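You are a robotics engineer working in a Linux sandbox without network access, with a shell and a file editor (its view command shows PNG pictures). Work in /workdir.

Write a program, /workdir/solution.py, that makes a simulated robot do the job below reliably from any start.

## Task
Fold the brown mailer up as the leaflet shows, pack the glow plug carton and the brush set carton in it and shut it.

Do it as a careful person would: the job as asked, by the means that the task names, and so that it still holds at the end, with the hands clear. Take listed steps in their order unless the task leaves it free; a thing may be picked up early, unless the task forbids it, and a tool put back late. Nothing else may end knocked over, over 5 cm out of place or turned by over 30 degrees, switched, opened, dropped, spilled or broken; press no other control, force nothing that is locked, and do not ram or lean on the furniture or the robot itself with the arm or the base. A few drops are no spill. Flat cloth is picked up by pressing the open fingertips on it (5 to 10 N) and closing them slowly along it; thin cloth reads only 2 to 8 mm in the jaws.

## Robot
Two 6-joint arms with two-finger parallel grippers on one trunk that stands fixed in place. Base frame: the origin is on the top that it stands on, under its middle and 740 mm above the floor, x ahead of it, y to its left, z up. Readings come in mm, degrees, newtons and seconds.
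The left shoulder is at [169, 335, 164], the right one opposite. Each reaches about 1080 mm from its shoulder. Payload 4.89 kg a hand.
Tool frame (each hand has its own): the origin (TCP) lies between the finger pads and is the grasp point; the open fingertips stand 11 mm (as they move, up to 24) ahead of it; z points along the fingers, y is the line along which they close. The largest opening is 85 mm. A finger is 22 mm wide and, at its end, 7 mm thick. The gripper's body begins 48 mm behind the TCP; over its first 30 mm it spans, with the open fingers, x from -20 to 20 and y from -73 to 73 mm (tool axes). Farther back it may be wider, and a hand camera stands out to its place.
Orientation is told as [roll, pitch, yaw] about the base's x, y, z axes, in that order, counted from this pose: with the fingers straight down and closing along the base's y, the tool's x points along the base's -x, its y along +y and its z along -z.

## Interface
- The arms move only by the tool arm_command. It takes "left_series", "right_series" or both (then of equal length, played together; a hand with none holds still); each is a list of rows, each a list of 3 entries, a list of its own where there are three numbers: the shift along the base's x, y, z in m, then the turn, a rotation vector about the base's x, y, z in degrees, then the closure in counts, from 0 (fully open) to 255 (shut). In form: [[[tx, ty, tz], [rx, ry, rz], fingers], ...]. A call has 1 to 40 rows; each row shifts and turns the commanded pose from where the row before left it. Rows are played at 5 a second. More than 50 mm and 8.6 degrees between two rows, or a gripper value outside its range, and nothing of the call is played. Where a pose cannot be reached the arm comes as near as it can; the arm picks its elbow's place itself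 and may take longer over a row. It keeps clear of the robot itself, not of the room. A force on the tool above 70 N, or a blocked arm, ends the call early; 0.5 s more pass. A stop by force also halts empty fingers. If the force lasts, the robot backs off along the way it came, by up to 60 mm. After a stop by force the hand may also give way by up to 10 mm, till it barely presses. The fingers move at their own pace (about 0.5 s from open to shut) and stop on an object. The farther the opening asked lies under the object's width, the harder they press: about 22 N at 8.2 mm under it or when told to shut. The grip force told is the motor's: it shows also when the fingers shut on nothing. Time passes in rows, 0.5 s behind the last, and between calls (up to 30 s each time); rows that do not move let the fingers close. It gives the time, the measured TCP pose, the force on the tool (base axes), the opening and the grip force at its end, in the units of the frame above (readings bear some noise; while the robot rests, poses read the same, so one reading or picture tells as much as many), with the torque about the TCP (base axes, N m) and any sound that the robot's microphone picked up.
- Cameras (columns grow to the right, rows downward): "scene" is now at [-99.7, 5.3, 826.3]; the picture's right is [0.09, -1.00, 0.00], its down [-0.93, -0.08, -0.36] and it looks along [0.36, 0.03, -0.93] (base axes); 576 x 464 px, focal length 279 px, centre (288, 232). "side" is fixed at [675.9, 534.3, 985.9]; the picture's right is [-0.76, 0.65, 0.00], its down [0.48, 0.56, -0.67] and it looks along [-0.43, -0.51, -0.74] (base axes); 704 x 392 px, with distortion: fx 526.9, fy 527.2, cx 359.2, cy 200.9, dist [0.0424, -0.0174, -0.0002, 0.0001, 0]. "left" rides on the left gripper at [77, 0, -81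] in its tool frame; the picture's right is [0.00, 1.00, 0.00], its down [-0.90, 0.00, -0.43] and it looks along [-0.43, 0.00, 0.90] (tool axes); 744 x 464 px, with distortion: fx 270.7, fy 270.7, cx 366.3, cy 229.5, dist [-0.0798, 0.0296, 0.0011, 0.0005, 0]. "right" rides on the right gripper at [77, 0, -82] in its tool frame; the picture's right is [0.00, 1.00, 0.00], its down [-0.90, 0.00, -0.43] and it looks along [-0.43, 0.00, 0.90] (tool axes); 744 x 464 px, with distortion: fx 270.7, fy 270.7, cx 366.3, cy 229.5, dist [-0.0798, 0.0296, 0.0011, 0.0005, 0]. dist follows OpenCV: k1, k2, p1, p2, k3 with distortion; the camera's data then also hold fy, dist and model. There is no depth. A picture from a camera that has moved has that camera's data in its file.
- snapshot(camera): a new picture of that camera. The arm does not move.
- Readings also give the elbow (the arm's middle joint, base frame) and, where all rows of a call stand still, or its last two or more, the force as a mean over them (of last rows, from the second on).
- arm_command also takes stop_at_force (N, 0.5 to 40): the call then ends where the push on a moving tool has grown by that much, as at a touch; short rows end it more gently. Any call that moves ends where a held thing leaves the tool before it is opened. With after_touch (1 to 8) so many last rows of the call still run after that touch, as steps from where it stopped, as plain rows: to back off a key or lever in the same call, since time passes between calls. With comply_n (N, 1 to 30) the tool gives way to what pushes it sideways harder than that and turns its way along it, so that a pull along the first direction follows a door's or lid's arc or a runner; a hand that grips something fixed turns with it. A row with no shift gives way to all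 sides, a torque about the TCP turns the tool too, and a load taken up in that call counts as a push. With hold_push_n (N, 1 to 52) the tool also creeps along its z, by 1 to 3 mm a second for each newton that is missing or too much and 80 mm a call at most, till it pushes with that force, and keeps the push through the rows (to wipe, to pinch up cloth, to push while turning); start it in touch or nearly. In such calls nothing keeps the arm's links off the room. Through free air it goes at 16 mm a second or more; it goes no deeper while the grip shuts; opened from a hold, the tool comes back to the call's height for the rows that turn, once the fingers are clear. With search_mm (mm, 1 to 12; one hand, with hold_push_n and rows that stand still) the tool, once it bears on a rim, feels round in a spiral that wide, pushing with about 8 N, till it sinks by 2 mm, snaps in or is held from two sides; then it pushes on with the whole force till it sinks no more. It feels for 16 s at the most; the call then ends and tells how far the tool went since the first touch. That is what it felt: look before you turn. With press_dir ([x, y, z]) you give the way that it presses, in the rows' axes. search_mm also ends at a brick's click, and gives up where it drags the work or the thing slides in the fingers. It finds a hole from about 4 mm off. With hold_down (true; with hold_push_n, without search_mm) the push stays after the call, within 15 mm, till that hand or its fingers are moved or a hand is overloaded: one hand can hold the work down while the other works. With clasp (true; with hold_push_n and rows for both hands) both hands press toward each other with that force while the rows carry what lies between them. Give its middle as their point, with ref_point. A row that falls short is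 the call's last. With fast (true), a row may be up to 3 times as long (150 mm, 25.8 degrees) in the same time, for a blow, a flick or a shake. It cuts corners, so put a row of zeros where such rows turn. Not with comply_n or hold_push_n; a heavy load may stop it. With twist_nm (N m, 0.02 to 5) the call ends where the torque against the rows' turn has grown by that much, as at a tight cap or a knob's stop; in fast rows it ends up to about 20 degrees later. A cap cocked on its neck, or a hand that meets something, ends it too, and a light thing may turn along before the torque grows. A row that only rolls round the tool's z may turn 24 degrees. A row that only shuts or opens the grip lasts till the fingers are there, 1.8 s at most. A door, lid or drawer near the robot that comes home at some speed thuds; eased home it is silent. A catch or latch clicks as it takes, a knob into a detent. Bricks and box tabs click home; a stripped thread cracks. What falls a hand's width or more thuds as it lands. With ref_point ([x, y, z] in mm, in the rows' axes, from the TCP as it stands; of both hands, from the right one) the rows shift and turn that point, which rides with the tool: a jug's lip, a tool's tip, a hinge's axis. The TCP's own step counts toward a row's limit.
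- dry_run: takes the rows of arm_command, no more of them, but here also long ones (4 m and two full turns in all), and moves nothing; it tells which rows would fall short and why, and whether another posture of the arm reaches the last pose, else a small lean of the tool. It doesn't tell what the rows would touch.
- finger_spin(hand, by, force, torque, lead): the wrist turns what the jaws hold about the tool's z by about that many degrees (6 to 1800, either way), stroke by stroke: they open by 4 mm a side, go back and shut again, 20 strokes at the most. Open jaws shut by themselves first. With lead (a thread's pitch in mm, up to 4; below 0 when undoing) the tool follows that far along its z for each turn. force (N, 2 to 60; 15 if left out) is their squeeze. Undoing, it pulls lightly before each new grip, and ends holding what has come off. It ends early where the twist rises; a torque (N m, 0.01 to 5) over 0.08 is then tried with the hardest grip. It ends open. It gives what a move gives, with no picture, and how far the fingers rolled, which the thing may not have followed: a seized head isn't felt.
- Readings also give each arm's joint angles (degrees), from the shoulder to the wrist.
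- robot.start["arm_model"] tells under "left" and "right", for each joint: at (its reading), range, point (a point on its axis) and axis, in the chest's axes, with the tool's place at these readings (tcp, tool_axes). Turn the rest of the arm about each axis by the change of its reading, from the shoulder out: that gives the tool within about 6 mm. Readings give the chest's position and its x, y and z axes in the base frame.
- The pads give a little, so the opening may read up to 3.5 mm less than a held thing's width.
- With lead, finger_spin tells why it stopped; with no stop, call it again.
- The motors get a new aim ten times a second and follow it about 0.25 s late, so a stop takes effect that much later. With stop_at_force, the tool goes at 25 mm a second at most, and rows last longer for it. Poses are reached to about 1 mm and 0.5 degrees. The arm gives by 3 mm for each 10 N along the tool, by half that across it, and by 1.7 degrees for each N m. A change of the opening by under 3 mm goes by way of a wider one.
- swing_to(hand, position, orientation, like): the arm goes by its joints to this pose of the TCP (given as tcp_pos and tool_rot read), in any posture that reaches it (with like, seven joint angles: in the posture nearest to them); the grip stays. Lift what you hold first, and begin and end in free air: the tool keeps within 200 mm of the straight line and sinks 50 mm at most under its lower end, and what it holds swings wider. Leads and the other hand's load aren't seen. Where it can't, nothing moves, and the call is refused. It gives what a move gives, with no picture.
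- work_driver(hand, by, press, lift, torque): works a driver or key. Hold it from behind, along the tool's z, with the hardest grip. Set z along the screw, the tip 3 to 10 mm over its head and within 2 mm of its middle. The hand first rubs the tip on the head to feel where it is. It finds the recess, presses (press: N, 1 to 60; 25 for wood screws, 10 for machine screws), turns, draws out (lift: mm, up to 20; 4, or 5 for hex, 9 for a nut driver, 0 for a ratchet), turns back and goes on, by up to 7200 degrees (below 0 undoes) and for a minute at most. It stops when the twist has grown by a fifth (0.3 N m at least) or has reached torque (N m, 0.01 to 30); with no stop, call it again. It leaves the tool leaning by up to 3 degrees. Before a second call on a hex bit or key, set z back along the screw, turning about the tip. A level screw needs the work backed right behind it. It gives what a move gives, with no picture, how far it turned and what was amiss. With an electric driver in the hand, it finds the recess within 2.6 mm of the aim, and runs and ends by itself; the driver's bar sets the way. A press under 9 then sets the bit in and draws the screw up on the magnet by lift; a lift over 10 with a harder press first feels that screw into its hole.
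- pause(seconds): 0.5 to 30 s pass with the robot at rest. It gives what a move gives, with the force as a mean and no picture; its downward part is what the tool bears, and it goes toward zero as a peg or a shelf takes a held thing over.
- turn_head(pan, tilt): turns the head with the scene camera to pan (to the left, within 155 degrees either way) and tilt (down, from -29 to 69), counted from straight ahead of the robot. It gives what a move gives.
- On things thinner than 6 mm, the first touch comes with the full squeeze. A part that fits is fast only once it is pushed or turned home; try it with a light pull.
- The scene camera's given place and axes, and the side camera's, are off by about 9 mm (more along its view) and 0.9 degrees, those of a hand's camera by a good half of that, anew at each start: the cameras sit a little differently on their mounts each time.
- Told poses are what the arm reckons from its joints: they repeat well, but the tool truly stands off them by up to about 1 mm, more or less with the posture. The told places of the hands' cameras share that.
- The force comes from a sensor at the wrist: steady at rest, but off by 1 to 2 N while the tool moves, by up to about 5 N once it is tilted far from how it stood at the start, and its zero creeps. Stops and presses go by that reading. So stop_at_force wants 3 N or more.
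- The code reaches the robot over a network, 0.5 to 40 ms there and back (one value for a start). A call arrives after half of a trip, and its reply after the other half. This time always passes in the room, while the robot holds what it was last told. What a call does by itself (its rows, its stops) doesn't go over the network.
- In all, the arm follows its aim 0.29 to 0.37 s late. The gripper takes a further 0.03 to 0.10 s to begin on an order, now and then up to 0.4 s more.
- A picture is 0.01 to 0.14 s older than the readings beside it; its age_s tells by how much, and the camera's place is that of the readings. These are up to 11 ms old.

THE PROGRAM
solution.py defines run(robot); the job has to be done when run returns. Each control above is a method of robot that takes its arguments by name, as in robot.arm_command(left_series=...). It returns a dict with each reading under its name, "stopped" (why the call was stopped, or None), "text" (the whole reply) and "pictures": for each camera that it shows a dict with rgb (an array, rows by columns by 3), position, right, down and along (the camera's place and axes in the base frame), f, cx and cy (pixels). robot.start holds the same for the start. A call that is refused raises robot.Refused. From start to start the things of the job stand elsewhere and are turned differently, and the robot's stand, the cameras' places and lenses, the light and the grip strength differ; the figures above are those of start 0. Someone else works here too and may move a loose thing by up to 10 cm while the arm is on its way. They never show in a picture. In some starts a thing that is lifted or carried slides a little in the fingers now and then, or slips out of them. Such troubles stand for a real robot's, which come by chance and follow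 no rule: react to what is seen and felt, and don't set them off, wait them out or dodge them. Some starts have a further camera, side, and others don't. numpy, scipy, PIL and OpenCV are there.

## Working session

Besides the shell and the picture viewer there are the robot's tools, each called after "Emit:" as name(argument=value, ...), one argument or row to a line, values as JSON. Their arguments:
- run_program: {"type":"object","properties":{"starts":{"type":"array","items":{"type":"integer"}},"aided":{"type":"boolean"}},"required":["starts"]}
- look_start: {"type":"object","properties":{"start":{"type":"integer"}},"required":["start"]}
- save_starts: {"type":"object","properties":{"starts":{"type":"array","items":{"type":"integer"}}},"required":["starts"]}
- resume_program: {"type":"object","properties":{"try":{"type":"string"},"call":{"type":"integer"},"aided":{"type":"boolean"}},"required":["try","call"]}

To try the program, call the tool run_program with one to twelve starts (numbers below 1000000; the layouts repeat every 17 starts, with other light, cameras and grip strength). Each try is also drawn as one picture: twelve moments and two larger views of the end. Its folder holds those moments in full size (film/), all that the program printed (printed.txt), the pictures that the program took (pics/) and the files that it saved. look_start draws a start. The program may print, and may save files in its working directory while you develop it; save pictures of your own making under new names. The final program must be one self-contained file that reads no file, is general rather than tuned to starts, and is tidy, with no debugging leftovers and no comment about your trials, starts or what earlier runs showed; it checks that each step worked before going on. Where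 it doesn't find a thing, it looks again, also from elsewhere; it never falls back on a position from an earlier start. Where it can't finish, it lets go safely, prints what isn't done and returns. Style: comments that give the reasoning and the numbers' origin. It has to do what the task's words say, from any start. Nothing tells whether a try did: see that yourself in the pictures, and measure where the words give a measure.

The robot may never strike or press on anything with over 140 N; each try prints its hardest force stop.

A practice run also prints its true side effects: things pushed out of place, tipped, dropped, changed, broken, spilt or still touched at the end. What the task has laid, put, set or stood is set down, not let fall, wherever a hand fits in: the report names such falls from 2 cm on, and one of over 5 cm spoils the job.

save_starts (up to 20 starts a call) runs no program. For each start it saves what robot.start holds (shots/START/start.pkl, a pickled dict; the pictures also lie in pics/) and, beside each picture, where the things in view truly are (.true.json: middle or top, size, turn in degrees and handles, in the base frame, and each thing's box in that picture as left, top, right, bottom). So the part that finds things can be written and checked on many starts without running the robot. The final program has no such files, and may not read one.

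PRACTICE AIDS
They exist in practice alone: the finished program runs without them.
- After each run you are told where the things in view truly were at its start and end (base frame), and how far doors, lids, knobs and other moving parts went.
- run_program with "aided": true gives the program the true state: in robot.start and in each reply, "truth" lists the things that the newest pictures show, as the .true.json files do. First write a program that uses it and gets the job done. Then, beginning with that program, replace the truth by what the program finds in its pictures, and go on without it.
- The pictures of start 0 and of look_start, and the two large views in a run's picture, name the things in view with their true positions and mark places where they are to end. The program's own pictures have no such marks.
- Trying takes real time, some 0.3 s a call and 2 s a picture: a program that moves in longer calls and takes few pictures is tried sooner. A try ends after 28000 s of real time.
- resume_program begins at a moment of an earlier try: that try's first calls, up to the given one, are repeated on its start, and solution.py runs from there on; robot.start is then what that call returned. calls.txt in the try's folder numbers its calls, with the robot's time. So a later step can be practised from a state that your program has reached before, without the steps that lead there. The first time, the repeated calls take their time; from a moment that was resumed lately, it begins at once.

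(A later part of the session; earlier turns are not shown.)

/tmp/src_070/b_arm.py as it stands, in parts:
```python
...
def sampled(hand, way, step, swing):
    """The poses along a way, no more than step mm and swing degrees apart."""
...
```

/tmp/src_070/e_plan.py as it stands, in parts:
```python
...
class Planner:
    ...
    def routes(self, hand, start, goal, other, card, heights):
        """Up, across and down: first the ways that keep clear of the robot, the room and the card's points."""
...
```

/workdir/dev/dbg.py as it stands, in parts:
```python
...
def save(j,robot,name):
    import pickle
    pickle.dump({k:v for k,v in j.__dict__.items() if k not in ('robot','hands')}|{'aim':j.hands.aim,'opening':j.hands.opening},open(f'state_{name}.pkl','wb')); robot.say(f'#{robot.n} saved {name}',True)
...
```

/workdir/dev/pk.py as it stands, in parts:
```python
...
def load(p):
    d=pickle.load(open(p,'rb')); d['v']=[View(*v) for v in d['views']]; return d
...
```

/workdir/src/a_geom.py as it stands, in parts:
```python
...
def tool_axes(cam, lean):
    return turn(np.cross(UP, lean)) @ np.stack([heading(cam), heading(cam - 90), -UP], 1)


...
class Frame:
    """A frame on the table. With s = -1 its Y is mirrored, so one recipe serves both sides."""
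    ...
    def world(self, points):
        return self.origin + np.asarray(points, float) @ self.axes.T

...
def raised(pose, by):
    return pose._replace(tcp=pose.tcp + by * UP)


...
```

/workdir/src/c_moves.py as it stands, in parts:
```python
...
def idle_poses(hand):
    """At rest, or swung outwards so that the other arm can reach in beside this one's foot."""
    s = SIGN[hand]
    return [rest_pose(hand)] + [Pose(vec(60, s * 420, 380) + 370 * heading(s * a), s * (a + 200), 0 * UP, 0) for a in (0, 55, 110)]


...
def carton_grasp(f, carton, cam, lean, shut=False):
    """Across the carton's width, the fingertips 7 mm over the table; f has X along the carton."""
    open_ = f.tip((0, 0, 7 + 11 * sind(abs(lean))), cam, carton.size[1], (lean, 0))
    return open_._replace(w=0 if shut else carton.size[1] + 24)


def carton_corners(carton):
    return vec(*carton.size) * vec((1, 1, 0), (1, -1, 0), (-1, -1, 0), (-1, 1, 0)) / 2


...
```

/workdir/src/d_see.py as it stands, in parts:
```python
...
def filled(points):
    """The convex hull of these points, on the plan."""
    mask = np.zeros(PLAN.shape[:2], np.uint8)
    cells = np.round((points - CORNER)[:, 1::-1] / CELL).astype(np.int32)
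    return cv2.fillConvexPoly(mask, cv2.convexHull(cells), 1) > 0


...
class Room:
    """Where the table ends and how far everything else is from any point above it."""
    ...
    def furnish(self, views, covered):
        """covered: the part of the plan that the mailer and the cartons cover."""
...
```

View /workdir/runs/072_start4/film.png

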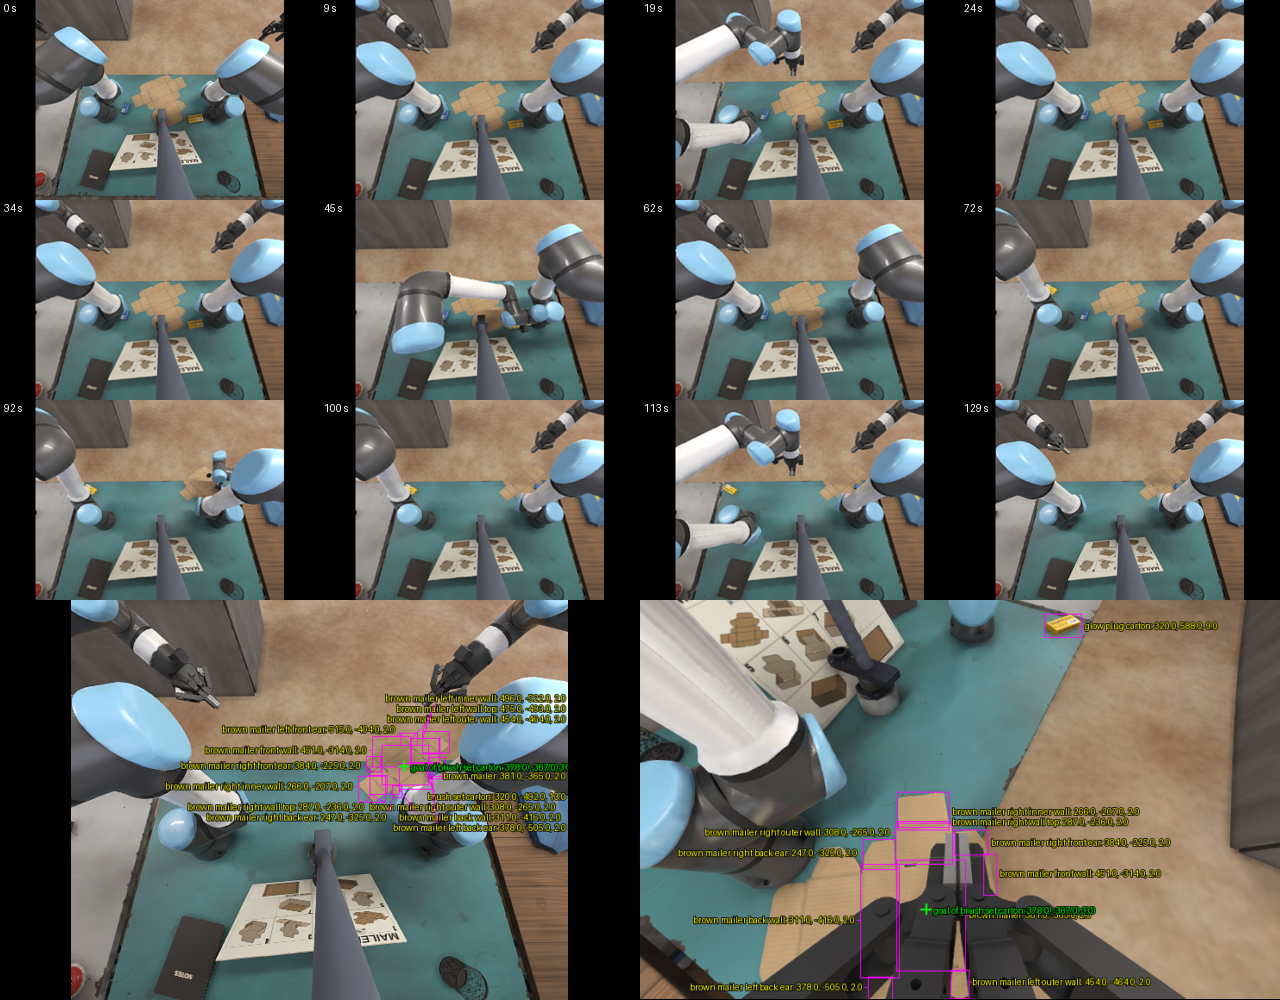

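```bash
cd /workdir; sed -n '50,53p' runs/072_start4/calls.txt | cut -c1-900; echo; grep -v dry_run runs/072_start12/log.txt | cut -c1-210 | sed -n '28,125p'
```

```text
50 83.7 s dry_run
51 91.8 s arm_command
52 92.8 s arm_command
53 94.8 s arm_command

#32 57s r1 tip[ 296.  -513.2   13. ] F[-0.1 -0.2  0.6] w75.6 oF[-0.4 -0.3  0.7] el150 j7 -2 
#33 58s r1 tip[ 296.  -513.4   57.3] F[ 0.4 -0.2 -0.3] w75.6 oF[-0.1 -0.3  0.3] el146 j7 -2 
#35 61s r13 tip[ 297.4 -303.8  319.9] F[-0.8  1.1 -0.3] w0.0 oF[-0.6 -0.1  0.4] el99 j7 24 
#37 64s l10 tip[180.1 294.5 319.9] F[0.4 0.8 1.3] w0.0 oF[-0.9  1.1 -0.3] el99 j7 24 
#38 scene  at[168.0, 50.0, 2.0] -11 tilt0
#39 left  at[168.0, 50.0, 2.0] -11 tilt0
#40 right  at[168.0, 50.0, 2.0] -11 tilt0
#40 look  at[169.  50. -11.] err[1.2 0.6] 0.1
grasp brush set carton [  22.3 -227.4  -37.7] left [ 272.2 -723.1  380. ] (0, 0) 23.0
#42 71s r12 tip[ 249.4 -738.6  356.6] F[-0.2 -0.2  0. ] w0.0 oF[0.7 0.8 0.8] el101 j7 -2 
#44 79s l38 tip[ -91.4 -298.9   57.5] F[-1.1 -0.1  0.8] w71.6 oF[ 0.  -0.1  0.2] el94 j7 -136 
#46 left  at[168.0, 50.0, 2.0] -11 tilt0
hover [  22.3 -227.4  -37.7] [  24.1 -228.1  -38.3]
#47 80s l1 tip[ -89.4 -299.2   41.6] F[-0.6 -0.3  1.4] w71.6 oF[-0.1 -0.2  0.5] el95 j7 -137 
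#48 82s l6 tip[ -89.6 -299.    12.1] F[-0.5 -0.5  1. ] w71.6 oF[-0.1 -0.1  0. ] el96 j7 -137 
#49 84s l1 tip[ -89.6 -298.9    6.8] F[-0.2 -0.5  0.7] w48.0 oF[-0.1 -0.2  0.3] el96 j7 -137 
park [360. 510. 220.]
#51 92s l37 tip[ 99.5 487.6  33. ] F[-0.  -0.3  0.3] w48.0 oF[ 0.  -0.2  0.2] el148 j7 -2 
#52 93s l2 tip[ 99.3 487.3   6.9] F[-0.5 -0.3  1.3] w48.0 oF[-0.3 -0.2  0.2] el150 j7 -2 
#53 94s l1 tip[ 99.9 487.4  12.8] F[-0.5  0.3  0.3] w72.0 oF[-0.2 -0.   0.3] el150 j7 -2 
#54 95s l1 tip[ 99.  486.2  56.9] F[-0.2  0.4 -0.2] w72.0 oF[-0.5 -0.1  0.3] el147 j7 -2 
#56 99s l13 tip[179.5 294.3 320.7] F[0.5 0.6 0.2] w0.0 oF[0.1 0.1 0.7] el99 j7 24 
#58 102s r12 tip[ 296.2 -303.9  320.1] F[-1.3  0.5 -0.3] w0.0 oF[0.1 0.7 0.5] el99 j7 24 
#59 scene  at[168.0, 50.0, 2.0] -11 tilt0
#60 left  at[168.0, 50.0, 2.0] -11 tilt0
#61 right  at[168.0, 50.0, 2.0] -11 tilt0
#61 look  at[169.  50. -11.] err[0.9 0.5] 0.1
tuck_edge_needs Way(margin=np.float64(15.913814544677734), hand='left', s=-1, option=(42, 0)) [169.   50.3 -10.9]
#63 111s r24 tip[  2.9 -41.1 100.6] F[-0.3 -0.4  0.7] w0.0 oF[0.3 0.1 0.4] el125 j7 -14 
#64 scene  at[168.0, 50.0, 2.0] -11 tilt0
#65 left  at[168.0, 50.0, 2.0] -11 tilt0
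#66 114s r5 tip[ 17.9 -40.7  16.7] F[-0.2 -0.4  0.5] w0.0 oF[0.7 0.3 0.6] el131 j7 -16 
#67 116s r5 tip[ 20.7 -40.7   3.6] F[-1.3 -3.2 11.7] w0.0 oF[0.6 0.3 0.4] el132 j7 -17 
#68 118s r5 tip[ 20.7 -40.6   3.5] F[-1.7 -0.9 14.3] w0.0 oF[0.4 0.4 0.2] el132 j7 -17 
#69 120s r6 tip[ 20.7 -40.6   3.4] F[-2.4 -3.8 25.4] w0.0 oF[0.3 0.8 0.6] el132 j7 -17 
#70 122s r6 tip[ 20.8 -40.7   3.3] F[-6.3 -3.4 33.5] w0.0 oF[0.5 0.6 0.6] el132 j7 -17 
#71 123s r4 tip[ 20.7 -40.6   3.3] F[-7.5 -0.8 35.6] w0.0 oF[0.6 0.5 0.5] el132 j7 -17 
#73 132s l37 tip[303.7 -40.1  99.4] F[-0.3  0.   0.8] w0.0 oF[-6.8 -0.8 35.5] el98 j7 -154 
#74 133s l5 tip[302.9 -40.3  11.6] F[-0.2  0.8  0.3] w0.0 oF[-6.7 -0.8 35.5] el102 j7 -154 
#75 135s l6 tip[303.4 -40.5   0.5] F[-1.3  0.6  3.2] w0.0 oF[-6.6 -0.7 35.7] el103 j7 -154 
#76 137s l5 tip[294.4 -40.1   0.5] F[2.9 0.2 3.6] w0.0 oF[-6.5 -0.8 35.5] el104 j7 -154 
#77 138s l4 tip[294.4 -40.1   0.6] F[11.8 -1.1  1.1] w0.0 oF[-6.4 -0.8 35.3] el105 j7 -154 
#78 142s l13 tip[250.7 -39.9  48. ] F[2.9 0.7 1. ] w0.0 oF[-7.  -0.6 35.6] el97 j7 -156 
#79 pause {'seconds': 2}
#80 146s l5 tip[290.5 -40.8  96.7] F[-0.7 -0.2 -0.5] w0.0 oF[-7.  -0.2 35.2] el92 j7 -156 
#82 154s l37 tip[181.  293.1 320.9] F[ 1.  -0.2  0.8] w0.0 oF[-6.6 -0.4 35.3] el99 j7 24 
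#83 155s r3 tip[  2.8 -41.1 100.2] F[-0.2 -0.   0.3] w0.0 oF[ 1.2 -0.2  1. ] el126 j7 -14 
#85 161s r24 tip[ 296.7 -303.4  321.4] F[-1.3  1.6  0.1] w0.0 oF[0.7 0.  0.4] el99 j7 24 
#86 scene tuck=32 at[168.0, 50.0, 2.0] -11 tilt0
#87 left tuck=32 at[168.0, 50.0, 2.0] -11 tilt0
#88 right tuck=32 at[168.0, 50.0, 2.0] -11 tilt0
#88 look tuck=32 at[169.  50. -11.] err[0.8 0. ] 0.1
front_edge_needs Way(margin=np.float64(8.575899777577689), hand='left', s=1, option=(58, 180)) [168.7  49.9 -10.9]
#90 168s r16 tip[ 44.4  58.3 102.7] F[-0.2 -0.2  0.9] w0.0 oF[1.  0.1 0.9] el108 j7 155 
#91 scene tuck=32 at[168.0, 50.0, 2.0] -11 tilt0
#92 left tuck=32 at[168.0, 50.0, 2.0] -11 tilt0
#93 171s r5 tip[32.5 57.3 17.9] F[-0.3 -0.4  0.4] w0.0 oF[1.2 0.6 1.2] el114 j7 156 
#94 173s r5 tip[30.4 57.8  3.7] F[-0.7 -2.1  7.9] w0.0 oF[0.9 0.2 0.6] el114 j7 156 
#95 175s r6 tip[30.4 57.8  3.4] F[ 0.9 -3.7 15.8] w0.0 oF[0.7 0.4 0.7] el114 j7 156 
#96 176s r6 tip[30.4 57.9  3.3] F[-0.5 -3.1 23.4] w0.0 oF[0.6 0.4 0.8] el115 j7 156 
#97 178s r6 tip[30.4 57.9  3.2] F[ 3.2 -5.4 33. ] w0.0 oF[0.6 0.2 0.9] el115 j7 156 
#98 180s r5 tip[30.4 57.9  3.2] F[ 5.  -1.8 34.3] w0.0 oF[0.3 0.5 0.9] el115 j7 156 
#100 184s l16 tip[-137.1   58.2   99.5] F[-0.4  0.3  0.9] w0.0 oF[ 5.  -2.  34.2] el144 j7 55 
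#101 186s l5 tip[-137.2   57.9   10.7] F[-0.1 -0.5  0.6] w0.0 oF[ 4.9 -1.9 34.4] el153 j7 55 
#102 187s l6 tip[-137.2   57.8    0.8] F[ 0.5 -1.7  1.7] w0.0 oF[-0.4 -1.2  4. ] el154 j7 55 stopped in row 6 (left hand): the force on the tool passed its limit at 70 N (the readings are from after the stop)
#103 188s r1 tip[30.2 58.   3.2] F[ 2.2  0.5 35.3] w0.0 oF[0.  0.  1.2] el115 j7 157 
mishap: the left arm was stopped: stopped in row 6 (left hand): the force on the tool passed its limit at 70 N (the readings are from after the stop); the commanded pose is now the measured one
#104 190s l6 tip[-137.7   58.1   90.6] F[-0.1  0.1  0. ] w0.0 oF[ 2.4  0.4 35.5] el145 j7 55 
#105 192s r6 tip[39.  53.2 78. ] F[-0.5 -0.1 -0.1] w0.0 oF[-0.4  0.4  0. ] el111 j7 156 
#107 196s l16 tip[180.4 294.8 320.5] F[0.4 0.2 0.7] w0.0 oF[-0.2  0.1  0. ] el99 j7 24 
#109 200s r16 tip[ 296.5 -303.   320.1] F[-0.9  1.7 -0.4] w0.0 oF[0.2 0.7 0.7] el99 j7 24 
#110 scene  at[167.0, 49.0, 2.0] -11 tilt0
#111 left  at[167.0, 49.0, 2.0] -11 tilt0
#112 right  at[167.0, 49.0, 2.0] -11 tilt0
#112 look tuck=32 at[168.  49. -11.] err[1.1 0.2] 0.1
front_edge_needs Way(margin=np.float64(9.187907373764403), hand='left', s=1, option=(58, 0)) [168.1  49.  -10.9]
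#114 206s r16 tip[ 44.9  58.4 101.6] F[ 0.4 -0.2  0.5] w0.0 oF[ 0.8 -0.4  1. ] el108 j7 155 
#115 scene tuck=32 at[167.0, 49.0, 2.0] -11 tilt0
#116 left tuck=32 at[167.0, 49.0, 2.0] -11 tilt0
#117 210s r5 tip[33.  58.6 17.5] F[0.3 0.2 0.3] w0.0 oF[0.9 0.2 1.1] el114 j7 156 
#118 211s r5 tip[30.8 58.1  3.7] F[-0.6 -2.2  8.4] w0.0 oF[0.5 0.2 1.2] el115 j7 156 
#119 213s r6 tip[30.9 58.1  3.5] F[ 1.5 -3.8 15.8] w0.0 oF[0.8 0.1 1.1] el115 j7 156 
#120 215s r6 tip[30.8 58.1  3.4] F[ 1.9 -3.9 25.6] w0.0 oF[0.8 0.1 1.2] el115 j7 156 
#121 217s r6 tip[30.9 58.1  3.3] F[ 3.2 -2.7 32.7] w0.0 oF[0.7 0.1 1.2] el115 j7 156 
#122 219s r4 tip[30.8 58.2  3.3] F[ 5.8 -2.1 34. ] w0.0 oF[1.  0.4 1.2] el115 j7 157 
#124 227s l37 tip[-137.9   56.7  100.4] F[-0.6 -0.   1.1] w0.0 oF[ 5.3 -1.9 34.2] el144 j7 -125 
#125 229s l5 tip[-138.2   57.2   12. ] F[-0.2 -0.2  1. ] w0.0 oF[ 5.  -1.6 34.5] el153 j7 -125 
#126 230s l6 tip[-138.2   57.3    0.7] F[-1.   0.6  4.6] w0.0 oF[ 5.1 -2.4 34.2] el154 j7 -125 
#127 232s l5 tip[-132.8   57.5    0.7] F[-0.7 -0.2  1.2] w0.0 oF[ 0.1 -1.2  3.3] el154 j7 -126 stopped in row 3 (left hand): the force on the tool passed its limit at 70 N (the readings are from after the stop)
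#128 233s r1 tip[30.7 58.2  3.3] F[ 2.6  0.8 31.9] w0.0 oF[-0.2 -0.4  0.8] el115 j7 157 
mishap: the left arm was stopped: stopped in row 3 (left hand): the force on the tool passed its limit at 70 N (the readings are from after the stop); the commanded pose is now the measured one
#129 234s l6 tip[-133.    57.4   90.5] F[-0.7  0.3  0.1] w0.0 oF[ 2.7  0.6 32.2] el145 j7 -126 
#130 236s r6 tip[39.7 54.1 78.4] F[ 0.1  0.  -0.2] w0.0 oF[-0.3  0.  -0.1] el111 j7 156 
#132 245s l37 tip[180.  295.5 320.4] F[ 0.1 -0.1  0.8] w0.0 oF[0.4 0.1 0.1] el99 j7 24 
#134 248s r16 tip[ 296.5 -301.8  319.6] F[-0.7  1.5  0.1] w0.0 oF[ 0.1 -0.1  0.7] el99 j7 24 
#135 scene  at[166.0, 48.0, 2.0] -11 tilt0
#136 left  at[166.0, 48.0, 2.0] -11 tilt0
#137 right  at[166.0, 48.0, 2.0] -11 tilt0
```

```bash
cd /workdir; grep -v dry_run runs/072_start12/log.txt | cut -c1-190 | sed -n '126,400p' | grep -B3 -E "stopped in|needs Way" | grep -v -E "^--|left  at|right  at|scene  at" | head -60
```

```text
#137 look tuck=32 at[167.  48. -11.] err[1.3 0.4] 0.1
front_edge_needs Way(margin=np.float64(9.910753199572326), hand='left', s=-1, option=(-58, 180)) [167.3  48.1 -10.9]
#149 273s l16 tip[-137.    57.1  100.1] F[ 0.1 -0.1  1.2] w0.0 oF[ 5.3 -2.6 34.7] el144 j7 55 
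#150 275s l5 tip[-136.6   58.2   11.8] F[-0.4 -0.3  0.7] w0.0 oF[ 5.  -2.8 34.3] el153 j7 55 
#151 277s l6 tip[-136.1   58.     0.7] F[-0.4  0.1  3. ] w0.0 oF[ 4.9 -2.6 34.4] el154 j7 55 
#152 278s l5 tip[-130.6   57.7    0.6] F[-0.5  0.2  1.6] w0.0 oF[-0.1 -1.1  4. ] el154 j7 54 stopped in row 4 (left hand): the force on the tool passed its limit at 70 N (the readings are fr
#153 279s r1 tip[30.5 58.4  3.1] F[ 2.  -0.8 39. ] w0.0 oF[ 0.2 -0.6  1.1] el115 j7 -23 
mishap: the left arm was stopped: stopped in row 4 (left hand): the force on the tool passed its limit at 70 N (the readings are from after the stop); the commanded pose is now the measured 
#162 look tuck=32 at[167.  47. -11.] err[0.6 0.1] 0.2
front_edge_needs Way(margin=np.float64(10.790938546880255), hand='left', s=-1, option=(-58, 0)) [166.6  47.  -10.8]
#189 look tuck=32 at[166.  46. -11.] err[0.7 0.6] 0.2
front_edge_needs Way(margin=np.float64(11.291622287909604), hand='left', s=1, option=(58, 180)) [165.8  46.4 -10.8]
#215 left tuck=32 at[165.0, 46.0, 2.0] -11 tilt0
#216 right tuck=32 at[165.0, 46.0, 2.0] -11 tilt0
#216 look tuck=32 at[166.  46. -11.] err[1.  0.2] -0.1
front_edge_needs Way(margin=np.float64(11.133130794296449), hand='left', s=1, option=(58, 180)) [166.   46.  -11.1]
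#230 423s l6 tip[-136.8   58.6    4.9] F[-0.6 -0.3  1.2] w0.0 oF[ 5.5 -0.6 34.9] el154 j7 56 
#231 425s l5 tip[-129.    58.5    3.9] F[-6.   0.3  1.2] w0.0 oF[ 5.4 -0.5 34.7] el154 j7 54 
#232 427s l4 tip[-128.9   58.5    3.6] F[-14.   -0.3   2.5] w0.0 oF[ 5.3 -0.8 34.6] el153 j7 53 
#233 429s l12 tip[-118.9   60.4   30.3] F[-0.3 -0.4  0. ] w0.0 oF[-1.5 -1.5  4.6] el152 j7 56 stopped in row 9 (right hand): the force on the tool passed its limit at 70 N (the readings are 
#244 left tuck=32 at[166.0, 46.0, 2.0] -12 tilt0
#245 right tuck=32 at[166.0, 46.0, 2.0] -12 tilt0
#245 look front=6 tuck=32 at[166.  46. -12.] err[0.2 0.1] 0.4
front_edge_needs Way(margin=np.float64(10.223025856391956), hand='left', s=1, option=(58, 180)) [166.3  46.1 -11.6]
```

```bash
cd /workdir; grep -v dry_run runs/072_start12/log.txt | cut -c1-200 | grep -E "^#(17[0-9]|18[0-2]|20[0-8]|22[5-9]|23[0-5]) " | head -50; grep mishap runs/072_start12/log.txt | cut -c1-120; ls runs/072_start12/pics | tail -30
```

```text
#170 310s r6 tip[31.3 58.6  3.4] F[ 2.  -3.5 25.7] w0.0 oF[ 0.6 -0.1  1. ] el115 j7 -23 
#171 311s r6 tip[31.3 58.6  3.3] F[ 2.8 -2.2 32.3] w0.0 oF[ 0.9 -0.   1. ] el115 j7 -23 
#172 313s r4 tip[31.3 58.6  3.3] F[ 5.5 -2.3 34.3] w0.0 oF[ 0.9 -0.1  1.2] el115 j7 -23 
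#174 321s l37 tip[-137.3   59.5  100.1] F[ 0.2 -0.1  1.1] w0.0 oF[ 4.9 -2.5 34.2] el144 j7 -125 
#175 323s l5 tip[-137.4   59.5   12.5] F[-0.5 -0.1  0.5] w0.0 oF[ 4.8 -2.5 34.8] el153 j7 -125 
#176 325s l6 tip[-137.4   59.3    0.7] F[-0.9  0.8  2.6] w0.0 oF[ 4.6 -1.8 34.6] el154 j7 -125 
#177 326s l5 tip[-130.1   58.5    0.8] F[-9.1  0.9  5.1] w0.0 oF[ 4.9 -2.2 34.6] el154 j7 -126 
#178 328s l4 tip[-130.    58.6    0.8] F[-15.9  -1.5   5.8] w0.0 oF[ 4.6 -1.8 34.5] el154 j7 -127 
#179 331s l13 tip[-79.1  58.9  58.3] F[-0.3 -0.5  0.4] w0.0 oF[ 5.  -1.4 34.1] el151 j7 -124 
#180 pause {'seconds': 2}
#181 336s l5 tip[-122.    58.9  101.9] F[-0.5 -0.7  0.2] w0.0 oF[ 5.  -1.7 34.3] el145 j7 -120 
#201 373s l16 tip[-137.5   58.5  102.7] F[-0.6 -0.2  1.4] w0.0 oF[ 4.7 -2.6 34.4] el143 j7 56 
#202 375s l5 tip[-136.6   58.8   14.8] F[ 0.2 -0.3  1.1] w0.0 oF[ 4.8 -2.3 34.7] el153 j7 56 
#203 377s l6 tip[-137.5   58.2    2.9] F[-0.1  0.1  0.8] w0.0 oF[ 4.6 -2.4 34.7] el154 j7 56 
#204 379s l5 tip[-129.4   58.5    1.9] F[-7.1 -1.2  1.5] w0.0 oF[ 4.5 -2.3 34.3] el154 j7 54 
#205 380s l4 tip[-129.5   58.5    1.6] F[-15.   0.   2.] w0.0 oF[ 4.7 -2.3 34.5] el153 j7 54 
#206 383s l12 tip[-79.3  58.4  57.2] F[-1.1 -0.4  1.4] w0.0 oF[ 6.8 -1.7 33.9] el151 j7 56 
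#207 pause {'seconds': 2}
#208 388s l5 tip[-122.1   58.4  100.8] F[-0.6 -0.2  0.7] w0.0 oF[ 6.3 -1.9 34.2] el145 j7 60 
#225 414s r6 tip[32.5 57.9  3.4] F[ 5.9 -0.4 32.5] w0.0 oF[0.1 0.6 1.1] el116 j7 157 
#226 416s r4 tip[32.4 57.8  3.3] F[ 5.6 -0.7 34.7] w0.0 oF[-0.1  0.4  1.1] el116 j7 157 
#228 420s l16 tip[-137.5   58.   104.5] F[-0.4 -0.1  0.6] w0.0 oF[ 5.7 -0.6 34.9] el143 j7 56 
#229 422s l5 tip[-137.4   58.6   17. ] F[ 0.  -0.7  1. ] w0.0 oF[ 5.8 -0.8 35.1] el153 j7 56 
#230 423s l6 tip[-136.8   58.6    4.9] F[-0.6 -0.3  1.2] w0.0 oF[ 5.5 -0.6 34.9] el154 j7 56 
#231 425s l5 tip[-129.    58.5    3.9] F[-6.   0.3  1.2] w0.0 oF[ 5.4 -0.5 34.7] el154 j7 54 
#232 427s l4 tip[-128.9   58.5    3.6] F[-14.   -0.3   2.5] w0.0 oF[ 5.3 -0.8 34.6] el153 j7 53 
#233 429s l12 tip[-118.9   60.4   30.3] F[-0.3 -0.4  0. ] w0.0 oF[-1.5 -1.5  4.6] el152 j7 56 stopped in row 9 (right hand): the force on the tool passed its limit at 70 N (the readings are from after
#234 430s r1 tip[34.  57.5  3.4] F[ 9.1 -7.9 36.9] w0.0 oF[ 0.5 -0.5  0.8] el116 j7 157 
#235 432s l8 tip[-80.8  58.5  56. ] F[-0.5 -0.2  0.5] w0.0 oF[ 9.2 -7.4 37.3] el151 j7 56 
mishap: the left arm was stopped: stopped in row 6 (left hand): the force on the tool passed its limit at 70 N (the read
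mishap: the left arm was stopped: stopped in row 3 (left hand): the force on the tool passed its limit at 70 N (the read
mishap: the left arm was stopped: stopped in row 4 (left hand): the force on the tool passed its limit at 70 N (the read
220_scene.json
220_scene.png
221_left.json
221_left.png
244_scene.json
244_scene.png
245_left.json
245_left.png
246_right.json
246_right.png
249_scene.json
249_scene.png
250_left.json
250_left.png
274_scene.json
274_scene.png
275_left.json
275_left.png
276_right.json
276_right.png
279_scene.json
279_scene.png
280_left.json
280_left.png
302_scene.json
302_scene.png
303_left.json
303_left.png
304_right.json
304_right.png
```

```bash
cd /workdir; cat dev/pk.py | head -30; python3 -c "
from PIL import Image
ims=[Image.open(f'runs/072_start12/pics/{n}.png') for n in ('244_scene','245_left','246_right')]
a=ims[0].crop((180,150,400,330)).resize((880,720),Image.LANCZOS)
W=Image.new('RGB',(880+600,750)); W.paste(a,(0,0)); W.paste(ims[1].resize((600,374)),(880,0)); W.paste(ims[2].resize((600,374)),(880,375)); W.save('pics/t.png')"; ls runs/072_start12/film
```

```text
import sys; sys.path.insert(0,'/workdir/dev')
from dbg import *
import pickle
from PIL import Image
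def load(p):
    d=pickle.load(open(p,'rb')); d['v']=[View(*v) for v in d['views']]; return d
def sheet(ims,cols,out='/workdir/pics/t.png'):
    H=max(i.shape[0] for i in ims); W=max(i.shape[1] for i in ims)
    ims=[np.pad(i,((0,H-i.shape[0]),(0,W-i.shape[1]),(0,0))) for i in ims]
    while len(ims)%cols: ims.append(ims[0]*0)
    Image.fromarray(np.vstack([np.hstack(ims[i:i+cols]) for i in range(0,len(ims),cols)])).save(out)
import dbg
def overlay(v,state,scale=1,crop=None):
    m=rim_marks(state[:3],dict(zip(FOLDS,state[3:])))
    im=cv2.resize(v.rgb,None,fx=scale,fy=scale,interpolation=cv2.INTER_CUBIC)
    px=v.project(m)[0]
    for p in px[1]: cv2.circle(im,tuple(((p+.5)*scale).astype(int).tolist()),0,(0,0,255),-1)
    face,idx,n,out=edges(v,m,3)
    st=px[face,idx]; miss=out-dot(st,n)
    for p,k,e in zip(st,n,miss): cv2.circle(im,tuple(((p+e*k+.5)*scale).astype(int).tolist()),1,(0,255,0) if abs(e)<1 else (255,0,0),-1)
    c=v.project(m[0].mean(0))[0]*scale
    if crop:
        x0=int(np.clip(c[0]-crop[0]/2,0,im.shape[1]-crop[0])); y0=int(np.clip(c[1]-crop[1]/2,0,im.shape[0]-crop[1])); im=im[y0:y0+crop[1],x0:x0+crop[0]]
    return im
CAL=np.concatenate([[20,20,10],np.zeros(16),[5,5,12,.5,.5,.5],[3,3,8,.3,.3,.3]*2])
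def coarse(V,room):
    card=np.any([v.under(v.evidence['card'],PLAN)>.5 for v in V],0)&(room.inside>0)
    mid=PLAN[blobs(ndimage.binary_opening(card,iterations=2),0)[0]].mean(0)
    return mailer_near(V,mid,{},170,180)
00_0s.png
01_30s.png
02_54s.png
03_99s.png
04_142s.png
05_177s.png
06_231s.png
07_273s.png
08_350s.png
09_425s.png
10_452s.png
11_492s.png
```

View /workdir/pics/t.png

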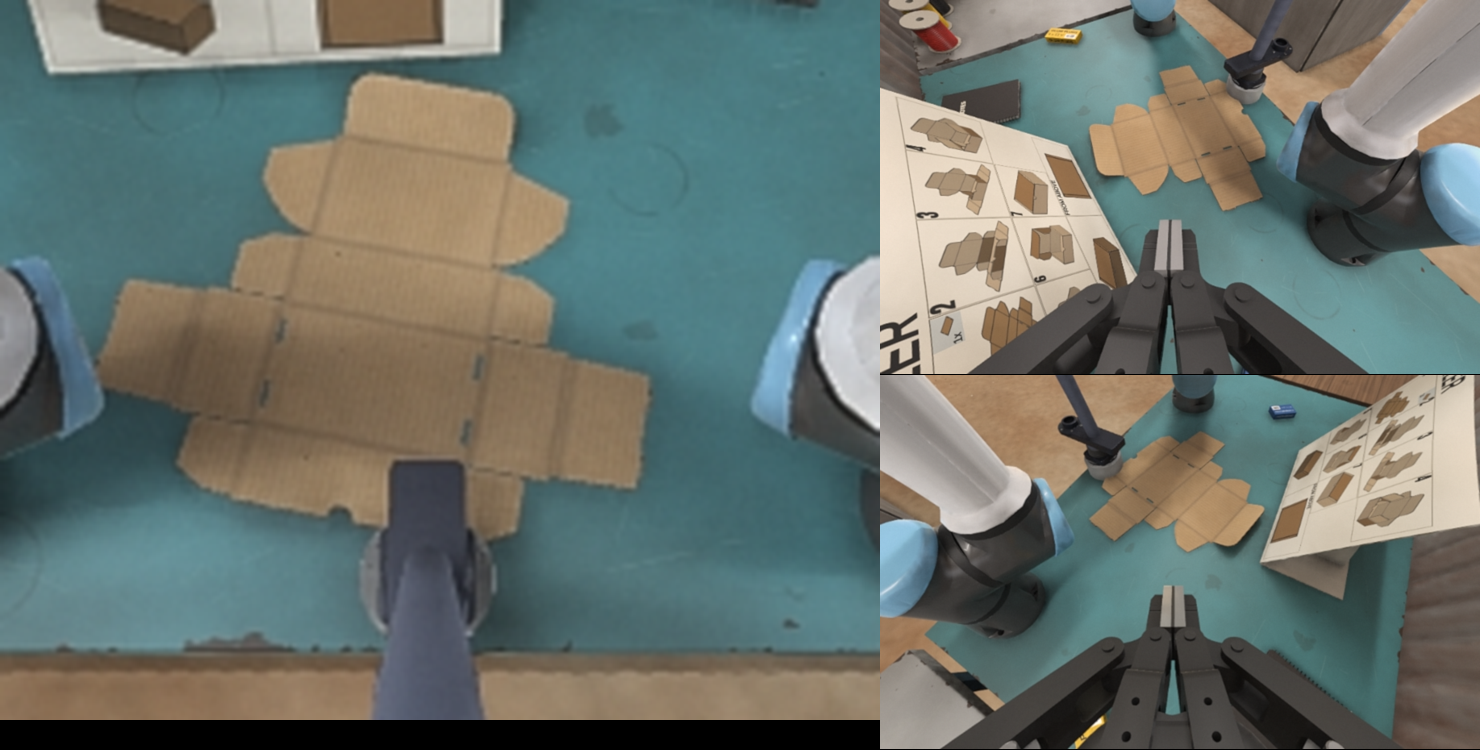

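```bash
cd /workdir; cat > /tmp/z.py <<'E'
import glob,re,collections,numpy as np
out=collections.defaultdict(list)
for f in sorted(glob.glob('runs/0[5-7]*/log.txt')):
    for l in open(f):
        m=re.match(r'#\d+ \d+s (\w)\d+ tip\[([^\]]*)\] F\[([^\]]*)\] w(\S+)',l)
        if m:
            t=np.array(m[2].split(),float); F=np.array(m[3].split(),float)
            if float(m[4])==0 and 6<F[2]<40 and 1.8<t[2]<6 and 'stopped' not in l: out[f.split('/')[1].split('_')[1],m[1]].append(t[2]+F[2]*0.015)
for k,v in sorted(out.items()): print(k,len(v),np.percentile(v,[5,50,95]).round(1))
E
python3 /tmp/z.py; grep -h -i "hardest" runs/072*/printed.txt | head; cat dev/m.py
```

```text
('start0', 'l') 11 [3.  3.3 3.7]
('start0', 'r') 3 [2.8 2.9 3. ]
('start12', 'l') 37 [3.1 3.5 4.2]
('start12', 'r') 72 [3.  3.8 4. ]
('start14', 'l') 4 [3.2 3.3 3.4]
('start14', 'r') 55 [2.6 2.9 4.4]
('start4', 'r') 14 [3.5 3.6 3.9]
"""montage of pictures: m.py out crop(x0,y0,x1,y1) scale cols files..."""
import sys,numpy as np
from PIL import Image,ImageDraw
crop=tuple(map(int,sys.argv[1].split(','))); sc=float(sys.argv[2]); cols=int(sys.argv[3]); ims=[]
for f in sys.argv[4:]:
    im=Image.open(f).convert('RGB').crop(crop); im=im.resize((int(im.width*sc),int(im.height*sc)),Image.LANCZOS); ImageDraw.Draw(im).text((3,3),f.split('/')[-1],fill=(255,255,0)); ims.append(np.array(im))
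while len(ims)%cols: ims.append(ims[0]*0)
Image.fromarray(np.vstack([np.hstack(ims[i:i+cols]) for i in range(0,len(ims),cols)])).save('/workdir/pics/t.png')
```

```bash
cd /workdir; cat > /tmp/r.py <<'E'
import sys; sys.path.insert(0,'/workdir/dev')
from pk import *
d=load('runs/072_start4/look019.pkl'); V=d['v']
room=Room(V[:4]); f=Frame(*d['found'][0])
blank=np.any([filled(f.world(np.pad(PANELS[n].outline,((0,0),(0,1))))) for n in PANELS],0)
fp=[filled(Frame(*p).world(carton_corners(c))) for p,c in zip([(21.6,-254.9,-83.8),(95.6,269.9,-16.5)],CARTONS)]
room.furnish(V[:4],np.any([blank,*fp],0)); P=Planner(room)
c=CARTONS[1]; a=carton_grasp(Frame(98.6,270.9,-16.8),c,0,30,True); b=raised(carton_grasp(Frame(320,-490,60),c,0,30,True),26)
for way in P.routes('right',a,b,idle_poses('left')[2],np.zeros((0,3)),(55,130)):
    print([(p.tcp,round(p.cam),p.lean) for p in way], len(sampled('right',[a,*way],45,8.2)))
    for p in sampled('right',[a,*way],45,8.2)[::3]:
        R=tool_axes(p.cam,p.lean)@tool_axes(a.cam,a.lean).T
        print(p.tcp,round(p.cam),p.lean,(p.tcp+(Frame(98.6,270.9,-16.8).world(carton_corners(c))-a.tcp)@R.T)[:,2])
    break
E
python3 /tmp/r.py
```

```text
[(array([108.6, 267.9,  30.6]), -17, array([28.7, -8.7,  0. ])), (array([ 325.2, -481. ,   56.6]), 60, array([15., 26.,  0.])), (array([ 325.2, -481. ,   56.6]), 60, array([15., 26.,  0.]))] 37
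[108.6 267.9  30.6] 343 [28.7 -8.7  0. ] [-0. -0. -0.  0.]
[127.2 203.7  32.8] 319 [27.5 -5.7  0. ] [ 0.1 11.2  4.5 -6.6]
[145.7 139.5  35. ] 295 [26.4 -2.7  0. ] [  5.8  24.3   4.7 -13.8]
[164.3  75.3  37.2] 270 [25.2  0.2  0. ] [ 16.1  36.5   1.1 -19.3]
[182.9  11.1  39.5] 246 [24.   3.2  0. ] [ 28.6  45.3  -4.7 -21.5]
[201.4 -53.1  41.7] 222 [22.8  6.2  0. ] [ 40.6  49.2 -10.7 -19.4]
[ 220.  -117.2   43.9] 198 [21.7  9.1  0. ] [ 49.6  47.8 -14.8 -13. ]
[ 238.6 -181.4   46.2] 173 [20.5 12.1  0. ] [ 53.7  42.  -15.4  -3.6]
[ 257.1 -245.6   48.4] 149 [19.3 15.1  0. ] [ 52.6  34.  -11.6   7. ]
[ 275.7 -309.8   50.6] 125 [18.1 18.1  0. ] [46.8 26.4 -3.7 16.8]
[ 294.3 -374.    52.8] 100 [17. 21.  0.] [38.4 21.9  7.1 23.7]
[ 312.8 -438.2   55.1] 76 [15.8 24.   0. ] [30.1 22.4 18.8 26.5]
[ 325.2 -481.    56.6] 60 [15. 26.  0.] [26. 26. 26. 26.]
```

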